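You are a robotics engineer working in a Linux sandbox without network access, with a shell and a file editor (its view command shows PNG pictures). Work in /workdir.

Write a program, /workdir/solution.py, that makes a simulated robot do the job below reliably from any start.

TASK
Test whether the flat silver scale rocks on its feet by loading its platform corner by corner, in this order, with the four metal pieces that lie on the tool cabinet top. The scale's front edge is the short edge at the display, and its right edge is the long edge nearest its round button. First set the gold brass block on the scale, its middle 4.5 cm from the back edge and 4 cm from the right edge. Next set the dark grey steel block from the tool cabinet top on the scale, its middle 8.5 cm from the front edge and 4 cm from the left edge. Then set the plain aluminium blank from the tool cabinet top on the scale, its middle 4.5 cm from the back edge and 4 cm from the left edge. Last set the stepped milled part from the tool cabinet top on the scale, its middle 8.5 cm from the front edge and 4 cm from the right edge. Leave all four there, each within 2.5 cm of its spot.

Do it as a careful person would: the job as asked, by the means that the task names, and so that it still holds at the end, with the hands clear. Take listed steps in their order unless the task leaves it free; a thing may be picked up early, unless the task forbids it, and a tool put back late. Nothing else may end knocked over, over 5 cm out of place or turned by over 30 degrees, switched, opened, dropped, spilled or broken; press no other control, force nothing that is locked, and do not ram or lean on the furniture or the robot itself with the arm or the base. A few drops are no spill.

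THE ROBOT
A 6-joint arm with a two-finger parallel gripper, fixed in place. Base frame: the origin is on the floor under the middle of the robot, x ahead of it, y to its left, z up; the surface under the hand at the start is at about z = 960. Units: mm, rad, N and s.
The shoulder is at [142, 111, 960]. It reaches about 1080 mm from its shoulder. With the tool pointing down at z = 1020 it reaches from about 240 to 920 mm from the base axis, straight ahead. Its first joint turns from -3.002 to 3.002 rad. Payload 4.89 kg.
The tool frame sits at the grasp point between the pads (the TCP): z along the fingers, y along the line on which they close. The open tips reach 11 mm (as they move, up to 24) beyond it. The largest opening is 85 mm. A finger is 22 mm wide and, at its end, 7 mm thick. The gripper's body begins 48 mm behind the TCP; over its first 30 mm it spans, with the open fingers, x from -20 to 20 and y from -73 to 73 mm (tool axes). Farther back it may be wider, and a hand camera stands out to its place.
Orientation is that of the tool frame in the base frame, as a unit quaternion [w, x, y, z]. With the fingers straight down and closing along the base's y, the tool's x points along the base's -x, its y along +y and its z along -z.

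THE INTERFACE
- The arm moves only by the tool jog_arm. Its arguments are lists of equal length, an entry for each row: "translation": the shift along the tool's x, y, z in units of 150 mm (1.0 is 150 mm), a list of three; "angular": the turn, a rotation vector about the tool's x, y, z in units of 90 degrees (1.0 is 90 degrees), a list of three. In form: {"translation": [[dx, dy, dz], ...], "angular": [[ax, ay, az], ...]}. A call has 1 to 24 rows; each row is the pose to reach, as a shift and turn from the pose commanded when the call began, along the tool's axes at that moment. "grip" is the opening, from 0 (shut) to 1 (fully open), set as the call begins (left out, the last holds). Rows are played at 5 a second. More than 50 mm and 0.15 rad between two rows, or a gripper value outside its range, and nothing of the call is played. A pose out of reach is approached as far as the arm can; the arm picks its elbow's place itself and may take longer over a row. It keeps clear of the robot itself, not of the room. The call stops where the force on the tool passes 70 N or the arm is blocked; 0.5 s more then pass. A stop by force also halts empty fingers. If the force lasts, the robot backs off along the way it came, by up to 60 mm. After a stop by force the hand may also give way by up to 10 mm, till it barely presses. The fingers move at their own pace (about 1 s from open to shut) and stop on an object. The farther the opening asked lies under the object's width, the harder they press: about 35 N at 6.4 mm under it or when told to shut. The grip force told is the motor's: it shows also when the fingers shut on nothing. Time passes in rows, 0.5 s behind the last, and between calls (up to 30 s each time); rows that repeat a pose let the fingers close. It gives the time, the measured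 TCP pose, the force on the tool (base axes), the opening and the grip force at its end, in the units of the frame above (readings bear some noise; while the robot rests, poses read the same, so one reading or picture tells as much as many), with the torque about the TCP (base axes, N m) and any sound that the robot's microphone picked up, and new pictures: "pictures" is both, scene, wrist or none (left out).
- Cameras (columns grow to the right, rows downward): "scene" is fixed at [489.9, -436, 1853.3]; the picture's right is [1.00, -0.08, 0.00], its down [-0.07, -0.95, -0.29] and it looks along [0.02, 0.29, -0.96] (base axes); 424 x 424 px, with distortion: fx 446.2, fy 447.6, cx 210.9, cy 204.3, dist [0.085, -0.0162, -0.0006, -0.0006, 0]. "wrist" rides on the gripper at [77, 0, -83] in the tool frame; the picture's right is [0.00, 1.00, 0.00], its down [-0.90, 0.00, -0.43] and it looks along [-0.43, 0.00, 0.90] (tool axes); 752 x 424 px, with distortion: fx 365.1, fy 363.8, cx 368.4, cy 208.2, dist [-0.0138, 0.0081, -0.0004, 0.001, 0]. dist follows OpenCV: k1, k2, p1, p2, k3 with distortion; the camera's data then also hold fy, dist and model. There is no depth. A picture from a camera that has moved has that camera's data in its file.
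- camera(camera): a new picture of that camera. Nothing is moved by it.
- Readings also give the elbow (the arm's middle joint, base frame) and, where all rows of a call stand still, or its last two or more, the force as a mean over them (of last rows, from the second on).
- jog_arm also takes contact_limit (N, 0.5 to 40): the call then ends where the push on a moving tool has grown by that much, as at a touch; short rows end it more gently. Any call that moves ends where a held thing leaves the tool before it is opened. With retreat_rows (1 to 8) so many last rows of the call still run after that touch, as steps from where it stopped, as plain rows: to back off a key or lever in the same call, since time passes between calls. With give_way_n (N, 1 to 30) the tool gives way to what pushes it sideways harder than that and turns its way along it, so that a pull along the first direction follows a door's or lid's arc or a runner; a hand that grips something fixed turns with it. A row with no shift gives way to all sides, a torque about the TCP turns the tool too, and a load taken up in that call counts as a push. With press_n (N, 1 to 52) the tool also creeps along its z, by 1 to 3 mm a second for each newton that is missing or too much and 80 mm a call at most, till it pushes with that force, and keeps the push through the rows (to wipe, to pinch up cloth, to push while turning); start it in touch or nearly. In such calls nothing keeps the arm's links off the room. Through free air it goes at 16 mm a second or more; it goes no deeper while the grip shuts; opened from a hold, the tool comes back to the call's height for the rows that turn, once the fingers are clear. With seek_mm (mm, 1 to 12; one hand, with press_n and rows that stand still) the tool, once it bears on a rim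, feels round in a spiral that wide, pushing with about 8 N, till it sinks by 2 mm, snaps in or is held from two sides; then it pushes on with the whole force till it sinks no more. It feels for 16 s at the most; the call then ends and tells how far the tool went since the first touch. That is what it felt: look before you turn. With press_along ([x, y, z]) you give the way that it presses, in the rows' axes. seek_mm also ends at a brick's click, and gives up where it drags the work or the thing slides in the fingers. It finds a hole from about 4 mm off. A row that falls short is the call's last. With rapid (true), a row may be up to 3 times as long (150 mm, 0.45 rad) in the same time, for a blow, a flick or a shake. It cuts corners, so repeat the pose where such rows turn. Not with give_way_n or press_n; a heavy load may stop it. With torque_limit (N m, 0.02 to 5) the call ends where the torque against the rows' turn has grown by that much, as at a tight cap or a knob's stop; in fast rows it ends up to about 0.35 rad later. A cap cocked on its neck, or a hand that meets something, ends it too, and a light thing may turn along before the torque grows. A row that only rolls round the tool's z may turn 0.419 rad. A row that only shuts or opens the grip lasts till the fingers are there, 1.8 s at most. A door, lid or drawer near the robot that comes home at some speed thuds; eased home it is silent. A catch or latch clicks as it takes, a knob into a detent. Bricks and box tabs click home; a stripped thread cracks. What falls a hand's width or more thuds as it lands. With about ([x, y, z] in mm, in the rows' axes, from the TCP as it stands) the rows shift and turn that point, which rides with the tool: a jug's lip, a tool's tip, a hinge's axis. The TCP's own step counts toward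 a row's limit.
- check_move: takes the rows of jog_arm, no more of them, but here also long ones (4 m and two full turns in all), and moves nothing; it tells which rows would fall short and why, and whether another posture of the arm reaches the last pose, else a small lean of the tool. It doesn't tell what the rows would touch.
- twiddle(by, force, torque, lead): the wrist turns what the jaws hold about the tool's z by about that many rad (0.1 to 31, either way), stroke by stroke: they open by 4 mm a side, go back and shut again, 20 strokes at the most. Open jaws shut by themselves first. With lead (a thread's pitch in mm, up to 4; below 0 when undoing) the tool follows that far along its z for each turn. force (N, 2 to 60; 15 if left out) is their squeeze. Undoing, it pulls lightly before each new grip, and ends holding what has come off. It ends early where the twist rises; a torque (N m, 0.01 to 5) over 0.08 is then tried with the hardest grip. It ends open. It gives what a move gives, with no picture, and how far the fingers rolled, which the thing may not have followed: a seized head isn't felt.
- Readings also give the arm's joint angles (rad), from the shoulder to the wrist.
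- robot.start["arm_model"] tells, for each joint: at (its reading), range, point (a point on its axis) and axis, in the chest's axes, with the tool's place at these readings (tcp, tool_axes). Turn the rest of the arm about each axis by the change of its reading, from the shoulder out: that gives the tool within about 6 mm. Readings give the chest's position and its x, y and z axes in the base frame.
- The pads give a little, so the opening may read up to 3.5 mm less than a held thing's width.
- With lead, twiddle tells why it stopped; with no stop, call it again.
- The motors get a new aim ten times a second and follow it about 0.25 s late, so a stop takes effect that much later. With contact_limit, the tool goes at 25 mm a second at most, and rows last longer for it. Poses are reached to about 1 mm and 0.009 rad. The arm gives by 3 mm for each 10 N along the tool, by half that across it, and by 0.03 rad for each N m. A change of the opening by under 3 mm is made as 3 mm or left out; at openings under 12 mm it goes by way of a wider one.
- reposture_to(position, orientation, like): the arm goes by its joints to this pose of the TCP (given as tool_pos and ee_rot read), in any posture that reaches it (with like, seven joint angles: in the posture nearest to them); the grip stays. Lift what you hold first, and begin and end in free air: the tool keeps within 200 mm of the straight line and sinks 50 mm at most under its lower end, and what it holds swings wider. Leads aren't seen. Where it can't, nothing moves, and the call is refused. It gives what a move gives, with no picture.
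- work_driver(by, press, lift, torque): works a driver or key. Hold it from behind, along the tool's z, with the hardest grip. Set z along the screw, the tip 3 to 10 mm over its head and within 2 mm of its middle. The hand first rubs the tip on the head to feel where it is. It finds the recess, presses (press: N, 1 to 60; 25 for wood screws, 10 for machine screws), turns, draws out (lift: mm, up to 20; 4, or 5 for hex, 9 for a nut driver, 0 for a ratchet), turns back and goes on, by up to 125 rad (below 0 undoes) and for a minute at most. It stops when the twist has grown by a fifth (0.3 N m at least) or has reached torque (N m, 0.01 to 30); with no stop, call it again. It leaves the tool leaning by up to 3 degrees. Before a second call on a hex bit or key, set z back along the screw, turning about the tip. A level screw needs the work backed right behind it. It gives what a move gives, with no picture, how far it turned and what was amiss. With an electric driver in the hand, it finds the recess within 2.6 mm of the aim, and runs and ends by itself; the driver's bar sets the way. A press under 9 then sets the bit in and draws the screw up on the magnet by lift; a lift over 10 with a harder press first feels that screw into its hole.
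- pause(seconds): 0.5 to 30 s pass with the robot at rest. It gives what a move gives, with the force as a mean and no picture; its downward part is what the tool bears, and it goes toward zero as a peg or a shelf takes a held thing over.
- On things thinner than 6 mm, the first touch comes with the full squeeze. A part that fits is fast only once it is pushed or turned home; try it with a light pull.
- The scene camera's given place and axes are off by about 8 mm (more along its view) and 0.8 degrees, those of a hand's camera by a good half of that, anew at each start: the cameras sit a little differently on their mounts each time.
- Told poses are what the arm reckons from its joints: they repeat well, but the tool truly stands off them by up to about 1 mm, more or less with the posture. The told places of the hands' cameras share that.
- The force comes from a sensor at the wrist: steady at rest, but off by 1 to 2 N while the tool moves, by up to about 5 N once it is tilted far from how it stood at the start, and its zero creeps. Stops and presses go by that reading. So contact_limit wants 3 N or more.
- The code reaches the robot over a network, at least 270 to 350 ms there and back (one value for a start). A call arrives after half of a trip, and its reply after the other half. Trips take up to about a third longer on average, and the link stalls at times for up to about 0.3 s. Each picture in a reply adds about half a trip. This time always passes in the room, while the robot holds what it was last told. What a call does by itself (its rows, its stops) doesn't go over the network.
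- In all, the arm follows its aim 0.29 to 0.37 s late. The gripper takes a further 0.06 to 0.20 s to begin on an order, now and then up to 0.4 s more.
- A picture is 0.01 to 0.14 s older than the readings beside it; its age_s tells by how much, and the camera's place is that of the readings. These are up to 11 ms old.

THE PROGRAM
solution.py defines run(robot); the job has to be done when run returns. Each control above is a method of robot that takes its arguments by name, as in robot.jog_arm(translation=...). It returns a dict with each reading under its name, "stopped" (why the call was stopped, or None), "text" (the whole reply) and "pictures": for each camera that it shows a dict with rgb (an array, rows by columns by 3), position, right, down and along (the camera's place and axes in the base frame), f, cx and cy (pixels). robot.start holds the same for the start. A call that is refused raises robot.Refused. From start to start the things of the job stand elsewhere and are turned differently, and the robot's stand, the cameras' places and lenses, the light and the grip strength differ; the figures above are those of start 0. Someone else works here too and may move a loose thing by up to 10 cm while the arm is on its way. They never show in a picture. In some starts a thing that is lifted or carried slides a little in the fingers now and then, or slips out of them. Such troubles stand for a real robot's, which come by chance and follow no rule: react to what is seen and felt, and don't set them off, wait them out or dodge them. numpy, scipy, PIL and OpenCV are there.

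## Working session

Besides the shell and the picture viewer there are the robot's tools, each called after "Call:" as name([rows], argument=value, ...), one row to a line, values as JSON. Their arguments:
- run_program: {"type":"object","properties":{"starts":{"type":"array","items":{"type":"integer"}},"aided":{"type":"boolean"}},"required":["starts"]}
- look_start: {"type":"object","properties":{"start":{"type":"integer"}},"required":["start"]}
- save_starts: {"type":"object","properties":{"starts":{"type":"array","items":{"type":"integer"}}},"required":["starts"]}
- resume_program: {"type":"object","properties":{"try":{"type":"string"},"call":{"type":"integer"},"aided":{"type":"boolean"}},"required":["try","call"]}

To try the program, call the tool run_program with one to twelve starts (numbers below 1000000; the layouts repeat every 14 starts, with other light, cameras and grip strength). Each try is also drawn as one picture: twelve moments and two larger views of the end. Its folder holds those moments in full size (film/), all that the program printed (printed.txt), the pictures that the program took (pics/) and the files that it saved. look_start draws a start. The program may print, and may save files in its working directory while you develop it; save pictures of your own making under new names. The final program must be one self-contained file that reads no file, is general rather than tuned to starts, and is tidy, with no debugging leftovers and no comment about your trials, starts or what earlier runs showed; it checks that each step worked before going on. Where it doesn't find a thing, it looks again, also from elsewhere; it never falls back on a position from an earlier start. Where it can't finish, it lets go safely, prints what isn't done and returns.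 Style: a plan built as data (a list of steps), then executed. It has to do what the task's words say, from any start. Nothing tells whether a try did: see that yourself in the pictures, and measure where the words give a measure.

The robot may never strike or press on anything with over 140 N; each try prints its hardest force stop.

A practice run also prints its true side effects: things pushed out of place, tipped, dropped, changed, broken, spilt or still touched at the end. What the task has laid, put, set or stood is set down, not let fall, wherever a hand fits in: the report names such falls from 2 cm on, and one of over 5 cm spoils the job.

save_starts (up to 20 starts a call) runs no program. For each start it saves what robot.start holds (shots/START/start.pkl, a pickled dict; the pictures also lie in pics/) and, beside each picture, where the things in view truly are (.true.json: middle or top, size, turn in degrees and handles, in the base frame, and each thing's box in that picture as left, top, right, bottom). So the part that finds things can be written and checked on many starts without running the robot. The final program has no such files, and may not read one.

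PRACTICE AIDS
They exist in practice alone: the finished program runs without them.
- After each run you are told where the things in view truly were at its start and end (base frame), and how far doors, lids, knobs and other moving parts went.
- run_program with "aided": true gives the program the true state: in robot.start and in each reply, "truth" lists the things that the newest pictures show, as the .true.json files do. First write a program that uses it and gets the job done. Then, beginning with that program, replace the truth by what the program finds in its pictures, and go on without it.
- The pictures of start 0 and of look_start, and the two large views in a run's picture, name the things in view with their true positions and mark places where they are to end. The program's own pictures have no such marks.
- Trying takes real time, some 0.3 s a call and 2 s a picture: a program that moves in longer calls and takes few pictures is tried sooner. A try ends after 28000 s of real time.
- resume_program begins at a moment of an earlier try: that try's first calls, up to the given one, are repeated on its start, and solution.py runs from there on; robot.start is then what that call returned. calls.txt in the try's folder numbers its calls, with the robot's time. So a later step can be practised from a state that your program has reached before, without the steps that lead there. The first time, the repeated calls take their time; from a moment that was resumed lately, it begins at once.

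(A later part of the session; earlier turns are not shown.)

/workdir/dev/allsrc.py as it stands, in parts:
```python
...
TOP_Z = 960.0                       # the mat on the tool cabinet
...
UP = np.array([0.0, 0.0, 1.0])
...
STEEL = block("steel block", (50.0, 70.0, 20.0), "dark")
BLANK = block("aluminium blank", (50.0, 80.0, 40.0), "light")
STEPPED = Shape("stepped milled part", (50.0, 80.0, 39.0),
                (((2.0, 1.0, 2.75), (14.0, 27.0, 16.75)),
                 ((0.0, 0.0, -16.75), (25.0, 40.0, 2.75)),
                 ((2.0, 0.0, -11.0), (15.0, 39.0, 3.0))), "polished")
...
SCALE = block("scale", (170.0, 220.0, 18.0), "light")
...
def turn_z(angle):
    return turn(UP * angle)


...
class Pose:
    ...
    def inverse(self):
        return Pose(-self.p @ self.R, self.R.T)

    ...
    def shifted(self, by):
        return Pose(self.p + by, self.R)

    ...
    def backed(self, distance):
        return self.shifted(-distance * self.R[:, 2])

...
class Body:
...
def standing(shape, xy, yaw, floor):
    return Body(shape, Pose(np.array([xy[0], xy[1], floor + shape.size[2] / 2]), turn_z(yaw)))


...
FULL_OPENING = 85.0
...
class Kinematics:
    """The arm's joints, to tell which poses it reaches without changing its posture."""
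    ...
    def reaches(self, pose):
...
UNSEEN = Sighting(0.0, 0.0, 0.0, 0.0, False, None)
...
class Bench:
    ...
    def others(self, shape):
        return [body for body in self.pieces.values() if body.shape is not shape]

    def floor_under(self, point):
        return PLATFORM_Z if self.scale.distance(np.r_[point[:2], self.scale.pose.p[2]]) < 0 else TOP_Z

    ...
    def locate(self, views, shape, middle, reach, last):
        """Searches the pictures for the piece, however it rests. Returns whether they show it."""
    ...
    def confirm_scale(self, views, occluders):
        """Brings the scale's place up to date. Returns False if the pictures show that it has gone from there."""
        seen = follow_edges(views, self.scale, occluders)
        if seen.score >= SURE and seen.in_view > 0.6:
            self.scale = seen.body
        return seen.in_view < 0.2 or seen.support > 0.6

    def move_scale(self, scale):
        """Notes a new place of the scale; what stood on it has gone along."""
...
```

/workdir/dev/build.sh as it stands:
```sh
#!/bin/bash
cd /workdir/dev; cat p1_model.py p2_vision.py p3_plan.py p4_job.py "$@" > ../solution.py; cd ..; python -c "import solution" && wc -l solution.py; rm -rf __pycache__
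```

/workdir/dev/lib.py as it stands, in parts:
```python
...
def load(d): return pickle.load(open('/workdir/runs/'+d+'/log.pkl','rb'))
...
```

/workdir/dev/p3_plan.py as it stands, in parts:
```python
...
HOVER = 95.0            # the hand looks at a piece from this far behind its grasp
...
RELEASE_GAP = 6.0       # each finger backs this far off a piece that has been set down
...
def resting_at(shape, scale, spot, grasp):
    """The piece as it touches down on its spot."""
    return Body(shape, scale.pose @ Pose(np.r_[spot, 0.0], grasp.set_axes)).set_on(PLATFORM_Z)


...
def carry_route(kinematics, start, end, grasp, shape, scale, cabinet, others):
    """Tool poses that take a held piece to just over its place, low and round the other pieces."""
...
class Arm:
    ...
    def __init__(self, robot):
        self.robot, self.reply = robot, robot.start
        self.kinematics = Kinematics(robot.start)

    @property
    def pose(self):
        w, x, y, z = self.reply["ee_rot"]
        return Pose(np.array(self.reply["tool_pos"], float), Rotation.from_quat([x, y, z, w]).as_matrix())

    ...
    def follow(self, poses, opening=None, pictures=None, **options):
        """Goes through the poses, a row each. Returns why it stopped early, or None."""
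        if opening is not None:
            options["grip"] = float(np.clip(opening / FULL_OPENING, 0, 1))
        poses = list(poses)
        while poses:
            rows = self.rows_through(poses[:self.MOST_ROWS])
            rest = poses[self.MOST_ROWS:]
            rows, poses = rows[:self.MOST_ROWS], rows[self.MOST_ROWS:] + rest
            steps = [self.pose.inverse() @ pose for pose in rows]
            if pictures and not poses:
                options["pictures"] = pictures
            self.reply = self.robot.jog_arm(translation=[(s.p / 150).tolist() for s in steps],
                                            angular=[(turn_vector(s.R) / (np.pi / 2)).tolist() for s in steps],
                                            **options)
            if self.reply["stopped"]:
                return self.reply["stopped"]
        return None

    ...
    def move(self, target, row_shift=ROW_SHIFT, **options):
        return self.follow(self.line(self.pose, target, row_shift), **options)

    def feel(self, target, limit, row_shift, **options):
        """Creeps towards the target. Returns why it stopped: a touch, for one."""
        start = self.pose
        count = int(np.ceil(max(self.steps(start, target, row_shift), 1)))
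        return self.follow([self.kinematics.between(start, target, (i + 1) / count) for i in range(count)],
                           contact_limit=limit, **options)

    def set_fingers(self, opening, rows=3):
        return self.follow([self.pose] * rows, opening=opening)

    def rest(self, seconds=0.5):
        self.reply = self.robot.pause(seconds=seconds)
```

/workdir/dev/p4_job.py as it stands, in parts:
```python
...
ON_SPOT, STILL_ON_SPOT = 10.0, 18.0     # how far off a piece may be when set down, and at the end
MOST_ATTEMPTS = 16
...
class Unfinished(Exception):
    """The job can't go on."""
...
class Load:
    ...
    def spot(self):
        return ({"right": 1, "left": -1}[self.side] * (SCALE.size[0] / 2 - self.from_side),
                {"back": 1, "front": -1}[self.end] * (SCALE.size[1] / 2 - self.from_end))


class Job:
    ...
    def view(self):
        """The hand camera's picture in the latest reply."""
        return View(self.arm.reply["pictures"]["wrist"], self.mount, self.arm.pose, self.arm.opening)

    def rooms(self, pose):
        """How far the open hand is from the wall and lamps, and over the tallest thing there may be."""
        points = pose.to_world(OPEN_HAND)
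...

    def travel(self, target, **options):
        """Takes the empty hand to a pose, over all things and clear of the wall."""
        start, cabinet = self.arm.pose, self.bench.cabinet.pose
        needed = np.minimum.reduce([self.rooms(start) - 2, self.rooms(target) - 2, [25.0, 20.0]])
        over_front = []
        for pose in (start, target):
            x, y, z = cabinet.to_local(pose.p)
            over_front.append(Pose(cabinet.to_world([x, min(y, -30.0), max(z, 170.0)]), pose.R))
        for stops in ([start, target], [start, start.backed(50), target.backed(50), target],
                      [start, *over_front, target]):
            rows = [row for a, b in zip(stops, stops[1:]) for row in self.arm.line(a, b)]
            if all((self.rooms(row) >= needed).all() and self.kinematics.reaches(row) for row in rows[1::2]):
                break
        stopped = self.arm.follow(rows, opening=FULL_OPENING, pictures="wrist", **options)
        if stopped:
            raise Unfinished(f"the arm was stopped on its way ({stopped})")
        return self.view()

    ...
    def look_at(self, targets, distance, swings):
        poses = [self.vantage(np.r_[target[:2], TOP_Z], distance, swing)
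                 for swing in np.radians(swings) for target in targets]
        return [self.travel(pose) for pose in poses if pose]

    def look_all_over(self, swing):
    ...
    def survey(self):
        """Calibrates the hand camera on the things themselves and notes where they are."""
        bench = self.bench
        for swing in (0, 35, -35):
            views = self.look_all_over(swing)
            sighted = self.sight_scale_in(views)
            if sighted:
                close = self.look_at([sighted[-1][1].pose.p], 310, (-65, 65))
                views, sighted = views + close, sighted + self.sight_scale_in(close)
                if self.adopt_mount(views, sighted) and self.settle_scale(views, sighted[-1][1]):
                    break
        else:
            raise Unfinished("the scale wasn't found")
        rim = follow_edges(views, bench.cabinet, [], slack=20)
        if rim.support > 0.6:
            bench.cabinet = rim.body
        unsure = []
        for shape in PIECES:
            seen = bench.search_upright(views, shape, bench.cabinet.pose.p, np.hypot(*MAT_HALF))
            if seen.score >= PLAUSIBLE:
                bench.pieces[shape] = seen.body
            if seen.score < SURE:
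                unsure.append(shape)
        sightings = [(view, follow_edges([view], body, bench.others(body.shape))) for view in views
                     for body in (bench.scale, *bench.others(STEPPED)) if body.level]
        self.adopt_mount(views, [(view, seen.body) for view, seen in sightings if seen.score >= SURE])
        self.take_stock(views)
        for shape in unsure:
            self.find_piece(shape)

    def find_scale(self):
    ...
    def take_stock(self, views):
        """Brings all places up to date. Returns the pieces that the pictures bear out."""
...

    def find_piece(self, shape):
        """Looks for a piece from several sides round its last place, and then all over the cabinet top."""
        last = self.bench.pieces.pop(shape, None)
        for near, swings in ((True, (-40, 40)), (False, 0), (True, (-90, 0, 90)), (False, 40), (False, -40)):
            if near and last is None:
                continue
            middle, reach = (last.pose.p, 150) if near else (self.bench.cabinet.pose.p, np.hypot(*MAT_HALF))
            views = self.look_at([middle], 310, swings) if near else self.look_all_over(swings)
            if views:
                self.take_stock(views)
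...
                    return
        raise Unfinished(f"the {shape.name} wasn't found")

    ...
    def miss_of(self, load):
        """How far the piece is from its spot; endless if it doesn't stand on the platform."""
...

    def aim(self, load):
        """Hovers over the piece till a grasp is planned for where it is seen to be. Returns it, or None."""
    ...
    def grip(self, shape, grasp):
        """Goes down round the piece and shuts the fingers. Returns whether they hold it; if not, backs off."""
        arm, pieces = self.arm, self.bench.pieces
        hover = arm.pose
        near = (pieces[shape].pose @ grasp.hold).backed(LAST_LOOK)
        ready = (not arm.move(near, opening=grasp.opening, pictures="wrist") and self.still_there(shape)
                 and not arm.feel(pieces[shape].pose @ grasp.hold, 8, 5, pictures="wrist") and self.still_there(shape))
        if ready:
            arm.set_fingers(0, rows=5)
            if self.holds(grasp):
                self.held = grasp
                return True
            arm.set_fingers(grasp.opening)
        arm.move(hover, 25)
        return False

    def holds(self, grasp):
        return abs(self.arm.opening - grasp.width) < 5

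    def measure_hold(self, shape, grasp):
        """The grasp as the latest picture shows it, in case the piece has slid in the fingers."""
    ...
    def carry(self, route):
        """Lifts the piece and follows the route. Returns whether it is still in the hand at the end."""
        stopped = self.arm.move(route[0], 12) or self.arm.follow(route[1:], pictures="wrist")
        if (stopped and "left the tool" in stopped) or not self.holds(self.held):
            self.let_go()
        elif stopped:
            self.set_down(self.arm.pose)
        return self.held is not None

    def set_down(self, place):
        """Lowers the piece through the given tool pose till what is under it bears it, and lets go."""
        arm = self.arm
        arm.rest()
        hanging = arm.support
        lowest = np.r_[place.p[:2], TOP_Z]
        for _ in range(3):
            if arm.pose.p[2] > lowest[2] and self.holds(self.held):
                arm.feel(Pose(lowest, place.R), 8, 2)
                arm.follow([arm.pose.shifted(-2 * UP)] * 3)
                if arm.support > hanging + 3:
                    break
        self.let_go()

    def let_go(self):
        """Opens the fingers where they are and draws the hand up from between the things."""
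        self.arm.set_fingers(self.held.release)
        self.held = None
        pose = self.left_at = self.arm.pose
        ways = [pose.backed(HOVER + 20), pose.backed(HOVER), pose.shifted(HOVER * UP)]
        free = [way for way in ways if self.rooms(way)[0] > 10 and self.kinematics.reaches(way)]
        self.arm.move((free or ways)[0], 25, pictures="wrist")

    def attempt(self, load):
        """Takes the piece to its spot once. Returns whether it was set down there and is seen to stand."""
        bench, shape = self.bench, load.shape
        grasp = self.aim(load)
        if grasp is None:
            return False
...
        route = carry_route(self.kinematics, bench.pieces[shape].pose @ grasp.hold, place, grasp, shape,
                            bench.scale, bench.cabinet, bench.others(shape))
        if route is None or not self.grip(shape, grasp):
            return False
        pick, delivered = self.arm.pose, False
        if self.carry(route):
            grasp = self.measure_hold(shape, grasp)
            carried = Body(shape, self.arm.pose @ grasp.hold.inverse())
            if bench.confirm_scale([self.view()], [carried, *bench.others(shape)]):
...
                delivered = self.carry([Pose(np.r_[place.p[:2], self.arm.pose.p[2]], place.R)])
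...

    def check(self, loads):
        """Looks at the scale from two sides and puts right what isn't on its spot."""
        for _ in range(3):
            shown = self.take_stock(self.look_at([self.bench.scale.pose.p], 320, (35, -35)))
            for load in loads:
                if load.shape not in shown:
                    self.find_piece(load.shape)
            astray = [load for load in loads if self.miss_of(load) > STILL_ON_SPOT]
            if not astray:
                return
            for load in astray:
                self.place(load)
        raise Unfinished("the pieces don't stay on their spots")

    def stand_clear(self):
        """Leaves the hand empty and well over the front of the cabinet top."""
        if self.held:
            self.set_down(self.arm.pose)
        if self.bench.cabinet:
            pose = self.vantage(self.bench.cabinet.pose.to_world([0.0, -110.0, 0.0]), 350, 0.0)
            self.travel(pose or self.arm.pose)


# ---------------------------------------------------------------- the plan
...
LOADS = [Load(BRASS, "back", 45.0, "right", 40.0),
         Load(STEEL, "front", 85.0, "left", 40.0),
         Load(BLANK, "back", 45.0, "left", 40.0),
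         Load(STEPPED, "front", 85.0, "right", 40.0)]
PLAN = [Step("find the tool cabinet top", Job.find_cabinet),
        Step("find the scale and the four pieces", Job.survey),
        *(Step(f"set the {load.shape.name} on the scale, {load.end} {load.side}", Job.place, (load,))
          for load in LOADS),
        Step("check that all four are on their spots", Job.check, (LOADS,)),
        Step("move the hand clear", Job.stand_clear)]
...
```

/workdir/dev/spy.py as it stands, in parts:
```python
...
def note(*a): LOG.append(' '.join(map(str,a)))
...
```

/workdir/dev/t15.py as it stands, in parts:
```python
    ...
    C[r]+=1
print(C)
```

```bash
cd /workdir/dev; sed -i "s/    C\[r\]+=1/    if r=='reach': C[tuple(K.reaches(p) for p in (pick,place,pick.backed(HOVER),place.backed(HOVER))),tuple(pick.R[:,2].round(1).tolist()),round(float(np.degrees(K.heading(pick)-K.bearing(pick.p)))),tuple(place.R[:,2].round(1).tolist())]+=1/; s/^print(C)/print(*C.items(),K.limits.round(2).tolist(),K.home.tolist(),sep='\\\\n')/" t15.py; python t15.py | cut -c1-200 | tail -14
```

```text
(((True, True, False, True), (-0.5, -0.4, -0.7), 69, (0.4, 0.4, -0.8)), 6)
(((True, True, False, True), (-0.5, -0.4, -0.7), 69, (-0.4, -0.4, -0.8)), 6)
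(((True, True, False, True), (-0.5, -0.4, -0.7), 69, (0.4, -0.4, -0.8)), 6)
(((True, True, False, True), (-0.5, -0.4, -0.7), 69, (0.5, 0.5, -0.7)), 6)
(((True, True, False, True), (-0.5, -0.4, -0.7), 69, (-0.5, -0.5, -0.7)), 6)
(((True, True, False, True), (-0.5, -0.4, -0.7), 69, (0.5, -0.5, -0.7)), 6)
(((True, True, False, True), (-0.5, -0.4, -0.7), -111, (-0.4, -0.4, -0.8)), 6)
(((True, False, False, False), (-0.5, -0.4, -0.7), -111, (0.4, -0.4, -0.8)), 6)
(((True, True, False, True), (-0.5, -0.4, -0.7), -111, (0.4, 0.4, -0.8)), 6)
(((True, True, False, True), (-0.5, -0.4, -0.8), -111, (-0.4, -0.4, -0.8)), 6)
(((True, False, False, False), (-0.5, -0.4, -0.8), -111, (0.4, -0.4, -0.8)), 6)
(((True, True, False, True), (-0.5, -0.4, -0.8), -111, (0.4, 0.4, -0.8)), 6)
[[-2.77, 2.77], [-1.46, 1.75], [0.2, -0.2], [0.27, 2.66], [-0.95, 4.56], [-2.77, 2.77], [-2.85, 2.85]]
[-0.69621, -0.00332, 0.0, 1.44217, 1.43937, 1.57202, -0.69726]
```

```bash
cd /workdir/dev; python - <<'E'
s=open('p4_job.py').read()
s=s.replace('''        return [self.travel(pose) for pose in poses if pose]
''','''        return [self.travel(pose) for pose in [pose for pose in poses if pose] or [self.arm.pose]]
''')
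s=s.replace('''            if views:
                self.take_stock(views)
                if self.bench.locate(views, shape, middle, reach, last):
                    return
''','''            self.take_stock(views)
            if self.bench.locate(views, shape, middle, reach, last):
                return
''')
s=s.replace("def travel(self, target, **options):","def travel(self, target):").replace('pictures="wrist", **options)\n        if stopped','pictures="wrist")\n        if stopped')
s=s.replace('''"""Takes the empty hand to a pose, over all things and clear of the wall."""''','''"""Takes the empty hand to a pose, over all things and clear of the wall. Returns the view from there."""''')
s=s.replace('''        return abs(self.arm.opening - grasp.width) < 5
''','''        return not self.arm.lost_hold and abs(self.arm.opening - grasp.width) < 5
''')
s=s.replace('''        if (stopped and "left the tool" in stopped) or not self.holds(self.held):''','''        if not self.holds(self.held):''')
a=s.index('    def set_down(');b=s.index('    def check(')
s=s[:a]+'''    def set_down(self, place):
        """Lowers the piece over the given tool pose and lets go. Returns whether it was felt to rest by then."""
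        arm, borne = self.arm, False
        arm.rest()
        hanging = arm.support
        for _ in range(3):
            if self.holds(self.held) and not borne:
                arm.feel(Pose(np.r_[place.p[:2], TOP_Z], place.R), 8, 2)
                arm.follow([arm.pose.shifted(-2 * UP)] * 3)
                borne = self.holds(self.held) and arm.support > hanging + 3
        self.let_go()
        return borne

    def let_go(self):
        self.arm.set_fingers(self.held.release)
        self.held, self.left_at = None, self.arm.pose
        self.draw_back()

    def draw_back(self):
        """Draws the fingers up from between the things."""
        pose = self.arm.pose
        ways = [pose.backed(HOVER + 20), pose.backed(HOVER), pose.shifted(HOVER * UP)]
        free = [way for way in ways if self.rooms(way)[0] > 10 and self.kinematics.reaches(way)]
        self.arm.move((free or ways)[0], 25, pictures="wrist")

    def attempt(self, load):
        """Takes the piece to its spot once. Returns whether it was set down there."""
        bench, shape = self.bench, load.shape
        grasp = self.aim(load)
        if grasp is None:
            return False
        place = resting_at(shape, bench.scale, load.spot, grasp).pose @ grasp.hold
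        route = carry_route(self.kinematics, bench.pieces[shape].pose @ grasp.hold, place, grasp, shape,
                            bench.scale, bench.cabinet, bench.others(shape))
        if route is None or not self.grip(shape, grasp):
            return False
        pick, delivered = self.arm.pose, False
        if self.carry(route):
            grasp = self.measure_hold(shape, grasp)
            carried = Body(shape, self.arm.pose @ grasp.hold.inverse())
            if bench.confirm_scale([self.view()], [carried, *bench.others(shape)]):
                place = resting_at(shape, bench.scale, load.spot, grasp).pose @ grasp.hold
                delivered = self.carry([Pose(np.r_[place.p[:2], self.arm.pose.p[2]], place.R)]) and self.set_down(place)
            elif self.carry(route[::-1]):
                self.set_down(pick)
        left = self.left_at @ grasp.hold.inverse()
        bench.pieces[shape] = standing(shape, left.p, left.yaw, bench.floor_under(left.p))
        return delivered

    def place(self, load):
        """Tries till the piece has been set down, not dropped, and is seen to stand on its spot."""
        for _ in range(MOST_ATTEMPTS):
            delivered = self.attempt(load)
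            if not delivered or load.shape not in self.take_stock([self.view()]):
                self.find_piece(load.shape)
            if delivered and self.miss_of(load) < ON_SPOT:
                return
        raise Unfinished(f"the {load.shape.name} couldn't be set on its spot")

'''+s[b:]
s=s.replace('''        if self.bench.cabinet:
            pose =''','''        if self.bench.cabinet:
            if self.rooms(self.arm.pose)[1] < 0:
                self.arm.set_fingers(min(self.arm.opening + 2 * RELEASE_GAP, FULL_OPENING))
                self.draw_back()
            pose =''')
open('p4_job.py','w').write(s)
s=open('p3_plan.py').read()
s=s.replace('''        self.kinematics = Kinematics(robot.start)
''','''        self.kinematics = Kinematics(robot.start)
        self.lost_hold = False      # whether a thing has left the fingers since they were last set
''')
s=s.replace('''opening / FULL_OPENING, 0, 1))
''','''opening / FULL_OPENING, 0, 1))
            self.lost_hold = False
''')
s=s.replace('''            if self.reply["stopped"]:
''','''            if self.reply["stopped"]:
                self.lost_hold |= "left the tool" in self.reply["stopped"]
''')
open('p3_plan.py','w').write(s)
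E
cat > rare.py <<'E'


# ======== development harness: spoils beliefs to run the rarely used paths
ONCE=set(); CUR=[]
def once(k):
    if k in ONCE: return False
    ONCE.add(k); note('HARNESS',k); return True
def wrong_scale(s,by): s.bench.move_scale(Body(SCALE,Pose(s.bench.scale.pose.p+by,turn_z(.15)@s.bench.scale.pose.R)))
_sc=sight_cabinet
def sight_cabinet(v): return UNSEEN if once('cab') else _sc(v)
_att=Job.attempt
def _a(s,load):
    CUR[:]=[load.shape]
    if load.shape is STEEL and once('scale before aim'): wrong_scale(s,[40,-50,0])
    return _att(s,load)
Job.attempt=_a
_mh=Job.measure_hold
def _m(s,sh,g):
    r=_mh(s,sh,g)
    if sh is BLANK and once('scale at the end of carry'): wrong_scale(s,[-30,-20,0])
    if sh is STEPPED and s.arm.robot.start['tool_pos'][1]<-170 and once('refused'): s.arm.robot.jog_arm(translation=[[1,0,0]],angular=[[0,0,0]])
    return r
Job.measure_hold=_m
_chk=Job.check
def _k(s,loads):
    if once('astray'): s.place(replace(LOADS[0],from_end=30.,from_side=55.))
    return _chk(s,loads)
PLAN[-2]=replace(PLAN[-2],action=_k)
E
./build.sh spy.py rare.py
```

```text
1562 solution.py
```

Call:
run_program(starts=[12,13], aided=true)

```text
start 12: the program ran to its end; ended at 293 s after 85 calls; force stops 0; side effects: none; picture: runs/009_start12/film.png
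truly, at the start (base frame, mm): brass block middle [697.0, -200.0, 972.0], turned 149.0 degrees; parts scale pan top [501.0, -288.0, 978.0], turned 45.0 degrees; steel block middle [591.0, -92.0, 970.0], turned -139.0 degrees; aluminium blank middle [835.0, -185.0, 980.0], turned 45.0 degrees; unchecked part middle [675.0, 8.0, 980.0], turned 45.0 degrees; parts scale middle [513.0, -301.0, 969.0], turned 45.0 degrees; parts scale tare button middle [613.0, -323.0, 979.0], slid to -0.0 (shut 0.0, open 2.0); top tool cabinet drawer middle [509.0, -155.0, 872.0], slid to 0.0 (shut 0.0, open 375.0); second tool cabinet drawer middle [509.0, -155.0, 779.0], slid to 0.0 (shut 0.0, open 375.0)
truly, at the end (base frame, mm): brass block middle [499.0, -221.0, 990.0], turned 45.0 degrees; parts scale pan top [501.0, -289.0, 978.0], turned 45.0 degrees; steel block middle [499.0, -350.0, 988.0], turned -135.0 degrees; aluminium blank middle [435.0, -286.0, 998.0], turned 45.0 degrees; unchecked part middle [563.0, -285.0, 998.0], turned 45.0 degrees; parts scale middle [513.0, -301.0, 969.0], turned 45.0 degrees; parts scale tare button middle [613.0, -323.0, 979.0], slid to -0.0 (shut 0.0, open 2.0); top tool cabinet drawer middle [509.0, -155.0, 872.0], slid to 0.0 (shut 0.0, open 375.0); second tool cabinet drawer middle [509.0, -155.0, 779.0], slid to 0.0 (shut 0.0, open 375.0)
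truly, parts that move: parts scale tare button slides from 0 (shut) to 2 (open) mm: -0 at the start, -0 to -0 on the way, -0 at the end; top tool cabinet drawer slides from 0 (shut) to 375 (open) mm: 0 at the start, 0 to 0 on the way, 0 at the end; second tool cabinet drawer slides from 0 (shut) to 375 (open) mm: 0 at the start, 0 to 0 on the way, 0 at the end; third tool cabinet drawer slides from 0 (shut) to 375 (open) mm: 0 at the start, 0 to 0 on the way, 0 at the end; fourth tool cabinet drawer slides from 0 (shut) to 375 (open) mm: 0 at the start, 0 to 0 on the way, 0 at the end
Stopped: row 1 steps farther than a row can; nothing moved.
Not done: set the stepped milled part on the scale, front right; check that all four are on their spots; move the hand clear.

start 13: the program ran to its end; ended at 369 s after 112 calls; force stops 0; side effects: none; picture: runs/009_start13/film.png
truly, at the start (base frame, mm): brass block middle [774.0, -243.0, 972.0], turned 15.0 degrees; parts scale pan top [540.0, -328.0, 978.0], turned 45.0 degrees; steel block middle [688.0, -165.0, 970.0], turned 18.0 degrees; aluminium blank middle [844.0, -123.0, 980.0], turned 45.0 degrees; unchecked part middle [745.0, -87.0, 980.0], turned 45.0 degrees; parts scale middle [553.0, -341.0, 969.0], turned 45.0 degrees; top tool cabinet drawer middle [579.0, -226.0, 872.0], slid to 0.0 (shut 0.0, open 375.0); parts scale tare button middle [653.0, -363.0, 979.0], slid to -0.0 (shut 0.0, open 2.0)
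truly, at the end (base frame, mm): brass block middle [538.0, -262.0, 990.0], turned 45.0 degrees; parts scale pan top [540.0, -328.0, 978.0], turned 45.0 degrees; steel block middle [539.0, -390.0, 988.0], turned 45.0 degrees; aluminium blank middle [475.0, -328.0, 998.0], turned 45.0 degrees; unchecked part middle [602.0, -327.0, 998.0], turned 45.0 degrees; parts scale middle [553.0, -341.0, 969.0], turned 45.0 degrees; parts scale tare button middle [653.0, -363.0, 979.0], slid to -0.0 (shut 0.0, open 2.0); top tool cabinet drawer middle [579.0, -226.0, 872.0], slid to 0.0 (shut 0.0, open 375.0)
truly, parts that move: top tool cabinet drawer slides from 0 (shut) to 375 (open) mm: 0 at the start, 0 to 0 on the way, 0 at the end; parts scale tare button slides from 0 (shut) to 2 (open) mm: -0 at the start, -0 to -0 on the way, -0 at the end
Done: the four pieces stand on their spots.
```

```bash
cd /workdir/dev; ls; cat build.sh; wc -l p*.py; cat p1_model.py
```

```text
aided_main.py
allsrc.py
build.sh
common.py
drop.py
ev.py
lib.py
m_a.png
m_b.png
m_c.png
mc.py
mont.py
mounts.pkl
mv.py
o.png
o2.png
p1_model.py
p2_old.py
p2_vision.py
p3_plan.py
p4_job.py
rare.py
rep.py
sc.py
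spy.py
t1.py
t10.py
t11.py
t12.py
t13.py
t14.py
t15.py
t16.py
t17.py
t2.py
t3.py
t4.py
t5.py
t6.py
t7.py
t8.py
t9.py
#!/bin/bash
cd /workdir/dev; cat p1_model.py p2_vision.py p3_plan.py p4_job.py "$@" > ../solution.py; cd ..; python -c "import solution" && wc -l solution.py; rm -rf __pycache__
  277 p1_model.py
  390 p2_old.py
  563 p2_vision.py
  263 p3_plan.py
  377 p4_job.py
 1870 total
"""Load the four corners of the flat scale with the four metal pieces, in order.

Lengths are in mm and angles in rad, in the robot's base frame unless said otherwise.
"""
import contextlib
import functools
import itertools
from dataclasses import dataclass, replace
from typing import Callable

import cv2
import numpy as np
from scipy import ndimage, sparse
from scipy.sparse import csgraph
from scipy.spatial.transform import Rotation

# ---------------------------------------------------------------- the things

TOP_Z = 960.0                       # the mat on the tool cabinet
MAT_HALF = (331.0, 221.5)           # inside the rim
RIM_WIDTH, RIM_HEIGHT = 8.5, 10.5
LAMP_DEPTH, LAMP_OVER_TOP = 70.0, 205.0   # the lamps on the wall behind the cabinet
UP = np.array([0.0, 0.0, 1.0])


@dataclass(frozen=True, eq=False)
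class Shape:
    """Boxes (middle, half size) round the middle of a thing; a piece is held by its first box."""
    name: str
    size: tuple
    boxes: tuple
    look: str


def block(name, size, look):
    return Shape(name, size, (((0.0, 0.0, 0.0), tuple(s / 2 for s in size)),), look)


BRASS = block("brass block", (50.0, 60.0, 25.0), "gold")
STEEL = block("steel block", (50.0, 70.0, 20.0), "dark")
BLANK = block("aluminium blank", (50.0, 80.0, 40.0), "light")
STEPPED = Shape("stepped milled part", (50.0, 80.0, 39.0),
                (((2.0, 1.0, 2.75), (14.0, 27.0, 16.75)),
                 ((0.0, 0.0, -16.75), (25.0, 40.0, 2.75)),
                 ((2.0, 0.0, -11.0), (15.0, 39.0, 3.0))), "polished")
PIECES = (BRASS, BLANK, STEPPED, STEEL)

# The scale's x points to its right edge and its y to its back edge.
SCALE = block("scale", (170.0, 220.0, 18.0), "light")
SCALE_CORNER_RADIUS = 18.0
BUTTON_AT, BUTTON_RADIUS = (55.0, -86.0), 9.0
PLATFORM_Z = TOP_Z + SCALE.size[2]


def cabinet_shape():
    """The cabinet's rim, with the wall and its lamps on the +y side; the origin is on the mat."""
    (a, b), w, h = MAT_HALF, RIM_WIDTH / 2, RIM_HEIGHT / 2
    rim = [((s * (a + w), 0.0, h), (w, b + 2 * w, h)) for s in (-1, 1)]
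    rim += [((0.0, s * (b + w), h), (a + 2 * w, w, h)) for s in (-1, 1)]
    wall = ((0.0, b + 2 * w + 100, 500.0), (1000.0, 100.0, 600.0))
    lamps = ((0.0, b + 2 * w, LAMP_OVER_TOP + 400), (1000.0, LAMP_DEPTH, 400.0))
    return Shape("tool cabinet", (2 * a, 2 * b, 0.0), (*rim, wall, lamps), "mat")


CABINET = cabinet_shape()


# ---------------------------------------------------------------- geometry

CORNER_SIGNS = np.array(list(itertools.product((-1, 1), repeat=3)))


def turn(vector):
    return cv2.Rodrigues(np.asarray(vector, float))[0]


def turn_z(angle):
    return turn(UP * angle)


def turn_vector(matrix):
    return Rotation.from_matrix(matrix).as_rotvec()


def wrap(angle):
    return (angle + np.pi) % (2 * np.pi) - np.pi


def unit(vector):
    return vector / np.maximum(np.linalg.norm(vector, axis=-1, keepdims=True), 1e-9)


@dataclass(frozen=True, eq=False)
class Pose:
    p: np.ndarray
    R: np.ndarray

    def __matmul__(self, other):
        return Pose(self.to_world(other.p), self.R @ other.R)

    def inverse(self):
        return Pose(-self.p @ self.R, self.R.T)

    def to_world(self, points):
        return np.asarray(points, float) @ self.R.T + self.p

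    def to_local(self, points):
        return (points - self.p) @ self.R

    def shifted(self, by):
        return Pose(self.p + by, self.R)

    def gap_to(self, other, lever=40.0):
        """About how far a point at the lever's length moves between the two poses."""
        return np.linalg.norm(other.p - self.p) + lever * np.linalg.norm(turn_vector(self.R.T @ other.R))

    def backed(self, distance):
        return self.shifted(-distance * self.R[:, 2])

    @property
    def yaw(self):
        return np.arctan2(self.R[1, 0], self.R[0, 0])


@dataclass(frozen=True, eq=False)
class Body:
    shape: Shape
    pose: Pose

    def distance(self, points, boxes=slice(None)):
        """Signed distance of each point from the body."""
        local = self.pose.to_local(points)
        nearest = np.full(local.shape[:-1], np.inf)
        for middle, half in self.shape.boxes[boxes]:
            out = np.abs(local - middle) - half
            gap = np.linalg.norm(np.maximum(out, 0), axis=-1) + np.minimum(out.max(-1), 0)
            nearest = np.minimum(nearest, gap)
        return nearest

    def corners(self):
        return self.pose.to_world(np.vstack([m + CORNER_SIGNS * h for m, h in self.shape.boxes]))

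    @property
    def underside(self):
        return self.corners()[:, 2].min()

    @property
    def level(self):
        return np.abs(self.pose.R[2]).max() > 0.9999

    def set_on(self, floor):
        return Body(self.shape, self.pose.shifted((floor - self.underside) * UP))


def standing(shape, xy, yaw, floor):
    return Body(shape, Pose(np.array([xy[0], xy[1], floor + shape.size[2] / 2]), turn_z(yaw)))


def box_points(low, high, step):
    """Points on the faces of a box."""
    axes = [np.linspace(a, b, int(np.ceil(abs(b - a) / step)) + 1) for a, b in zip(low, high)]
    grid = np.stack(np.meshgrid(*axes, indexing="ij"), -1)
    on_face = np.ones(grid.shape[:3], bool)
    on_face[1:-1, 1:-1, 1:-1] = False
    return grid[on_face]


@functools.cache
def shape_points(shape):
    return np.vstack([box_points(np.subtract(m, h), np.add(m, h), 8.0) for m, h in shape.boxes])


# ---------------------------------------------------------------- the hand

FULL_OPENING = 85.0
FINGERS_DOWN = np.diag([-1.0, 1.0, -1.0])


def hand_axes(heading, lean=0.0):
    """Tool axes with the camera looking towards the heading and the fingers leaning that way."""
    return turn_z(heading) @ turn([0.0, -lean, 0.0]) @ FINGERS_DOWN


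def tip_reach(opening):
    """How far the finger tips stand beyond the TCP; they swing forward as they close."""
    return 11.0 + 0.95 * (np.sqrt(57.0 ** 2 - (opening / 2 - 5.0) ** 2) - 43.0)


def finger_boxes(opening):
    """The fingers as boxes (low corner, high corner) in the tool frame."""
    inner, tip = opening / 2, tip_reach(opening)
    boxes = []
    for side in (-1, 1):
        boxes.append(((-11, side * inner, tip - 38), (11, side * (inner + 7.5), tip)))
        boxes.append(((-14, side * inner, tip - 58), (14, side * (inner + 20), tip - 32)))
    return boxes


HAND_BODY = np.vstack([box_points((-20, -73, -78), (20, 73, -48), 12),
                       box_points((-38, -60, -145), (38, 60, -78), 20),
                       box_points((62, -20, -118), (106, 20, -74), 11),
                       box_points((-45, -45, -300), (45, 45, -145), 30)])


def hand_points(*openings):
    fingers = [box_points(*box, 5.5) for opening in openings for box in finger_boxes(opening)]
    return np.vstack([*fingers, HAND_BODY])


OPEN_HAND = hand_points(FULL_OPENING)


def fingers_at(tool, opening):
    boxes = tuple((np.add(a, b) / 2, np.abs(np.subtract(a, b)) / 2) for a, b in finger_boxes(opening))
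    return Body(Shape("fingers", (28.0, opening + 40, 58.0), boxes, "dark"), tool)


def clearance(points, bodies):
    return min((body.distance(points).min() for body in bodies), default=np.inf)


class Kinematics:
    """The arm's joints, to tell which poses it reaches without changing its posture."""

    ELBOW, LEAST_BEND, JOINT_MARGIN = 3, 0.27, 0.2

    def __init__(self, start):
        model, chest = start["arm_model"], np.array(start["chest position"])
        self.home = np.array(model["at"])
        self.axes = np.array(model["axis"])
        self.points = np.array(model["point"]) + chest
        self.tool = Pose(np.array(model["tcp"]) + chest, np.array(model["tool_axes"]).T)
        self.live = np.linalg.norm(self.axes, axis=1) > 0.5
        self.limits = np.array(model["range"]) + [self.JOINT_MARGIN, -self.JOINT_MARGIN]
        self.limits[self.ELBOW, 0] = self.LEAST_BEND

    def forward(self, joints):
        chain = Pose(np.zeros(3), np.eye(3))
        axes, points = [], []
        for axis, point, angle in zip(self.axes, self.points, joints - self.home):
            axes.append(chain.R @ axis)
            points.append(chain.to_world(point))
            swing = turn(axis * angle)
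            chain = chain @ Pose(point - swing @ point, swing)
        return chain @ self.tool, np.array(axes), np.array(points)

    def reaches(self, pose):
        joints = self.home.copy()
        joints[0] += wrap(self.bearing(pose.p) - self.bearing(self.tool.p))
        joints[-1] = wrap(joints[0] - self.heading(pose))
        for _ in range(40):
            tool, axes, points = self.forward(joints)
            miss = np.r_[(pose.p - tool.p) / 400, cv2.Rodrigues(pose.R @ tool.R.T)[0].ravel()]
            if np.linalg.norm(miss) < 1e-3:
                inside = (joints > self.limits[:, 0]) & (joints < self.limits[:, 1])
                return bool(inside[self.live].all())
            jacobian = np.c_[np.cross(axes, tool.p - points) / 400, axes].T
            step = jacobian.T @ np.linalg.solve(jacobian @ jacobian.T + 1e-4 * np.eye(6), miss)
            joints += step * min(1.0, 0.3 / np.abs(step).max())
        return False

    def bearing(self, point):
        """About the first joint's angle with the tool over this point."""
        x, y = point[:2] - self.points[0, :2]
        return np.arctan2(y, x) - np.arcsin(min(1.0, 135.0 / np.hypot(x, y)))

    def heading(self, pose):
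        """The tool's turn about the vertical, counted so that it never passes the wrist's stop."""
        bearing = self.bearing(pose.p)
        return bearing + wrap(np.arctan2(-pose.R[0, 1], pose.R[1, 1]) - bearing)

    def between(self, a, b, share):
        from_heading, to_heading = self.heading(a), self.heading(b)
        from_tilt, to_tilt = turn_z(-from_heading) @ a.R, turn_z(-to_heading) @ b.R
        tilt = from_tilt @ turn(share * turn_vector(from_tilt.T @ to_tilt))
        heading = from_heading + share * (to_heading - from_heading)
        return Pose(a.p + share * (b.p - a.p), turn_z(heading) @ tilt)
```

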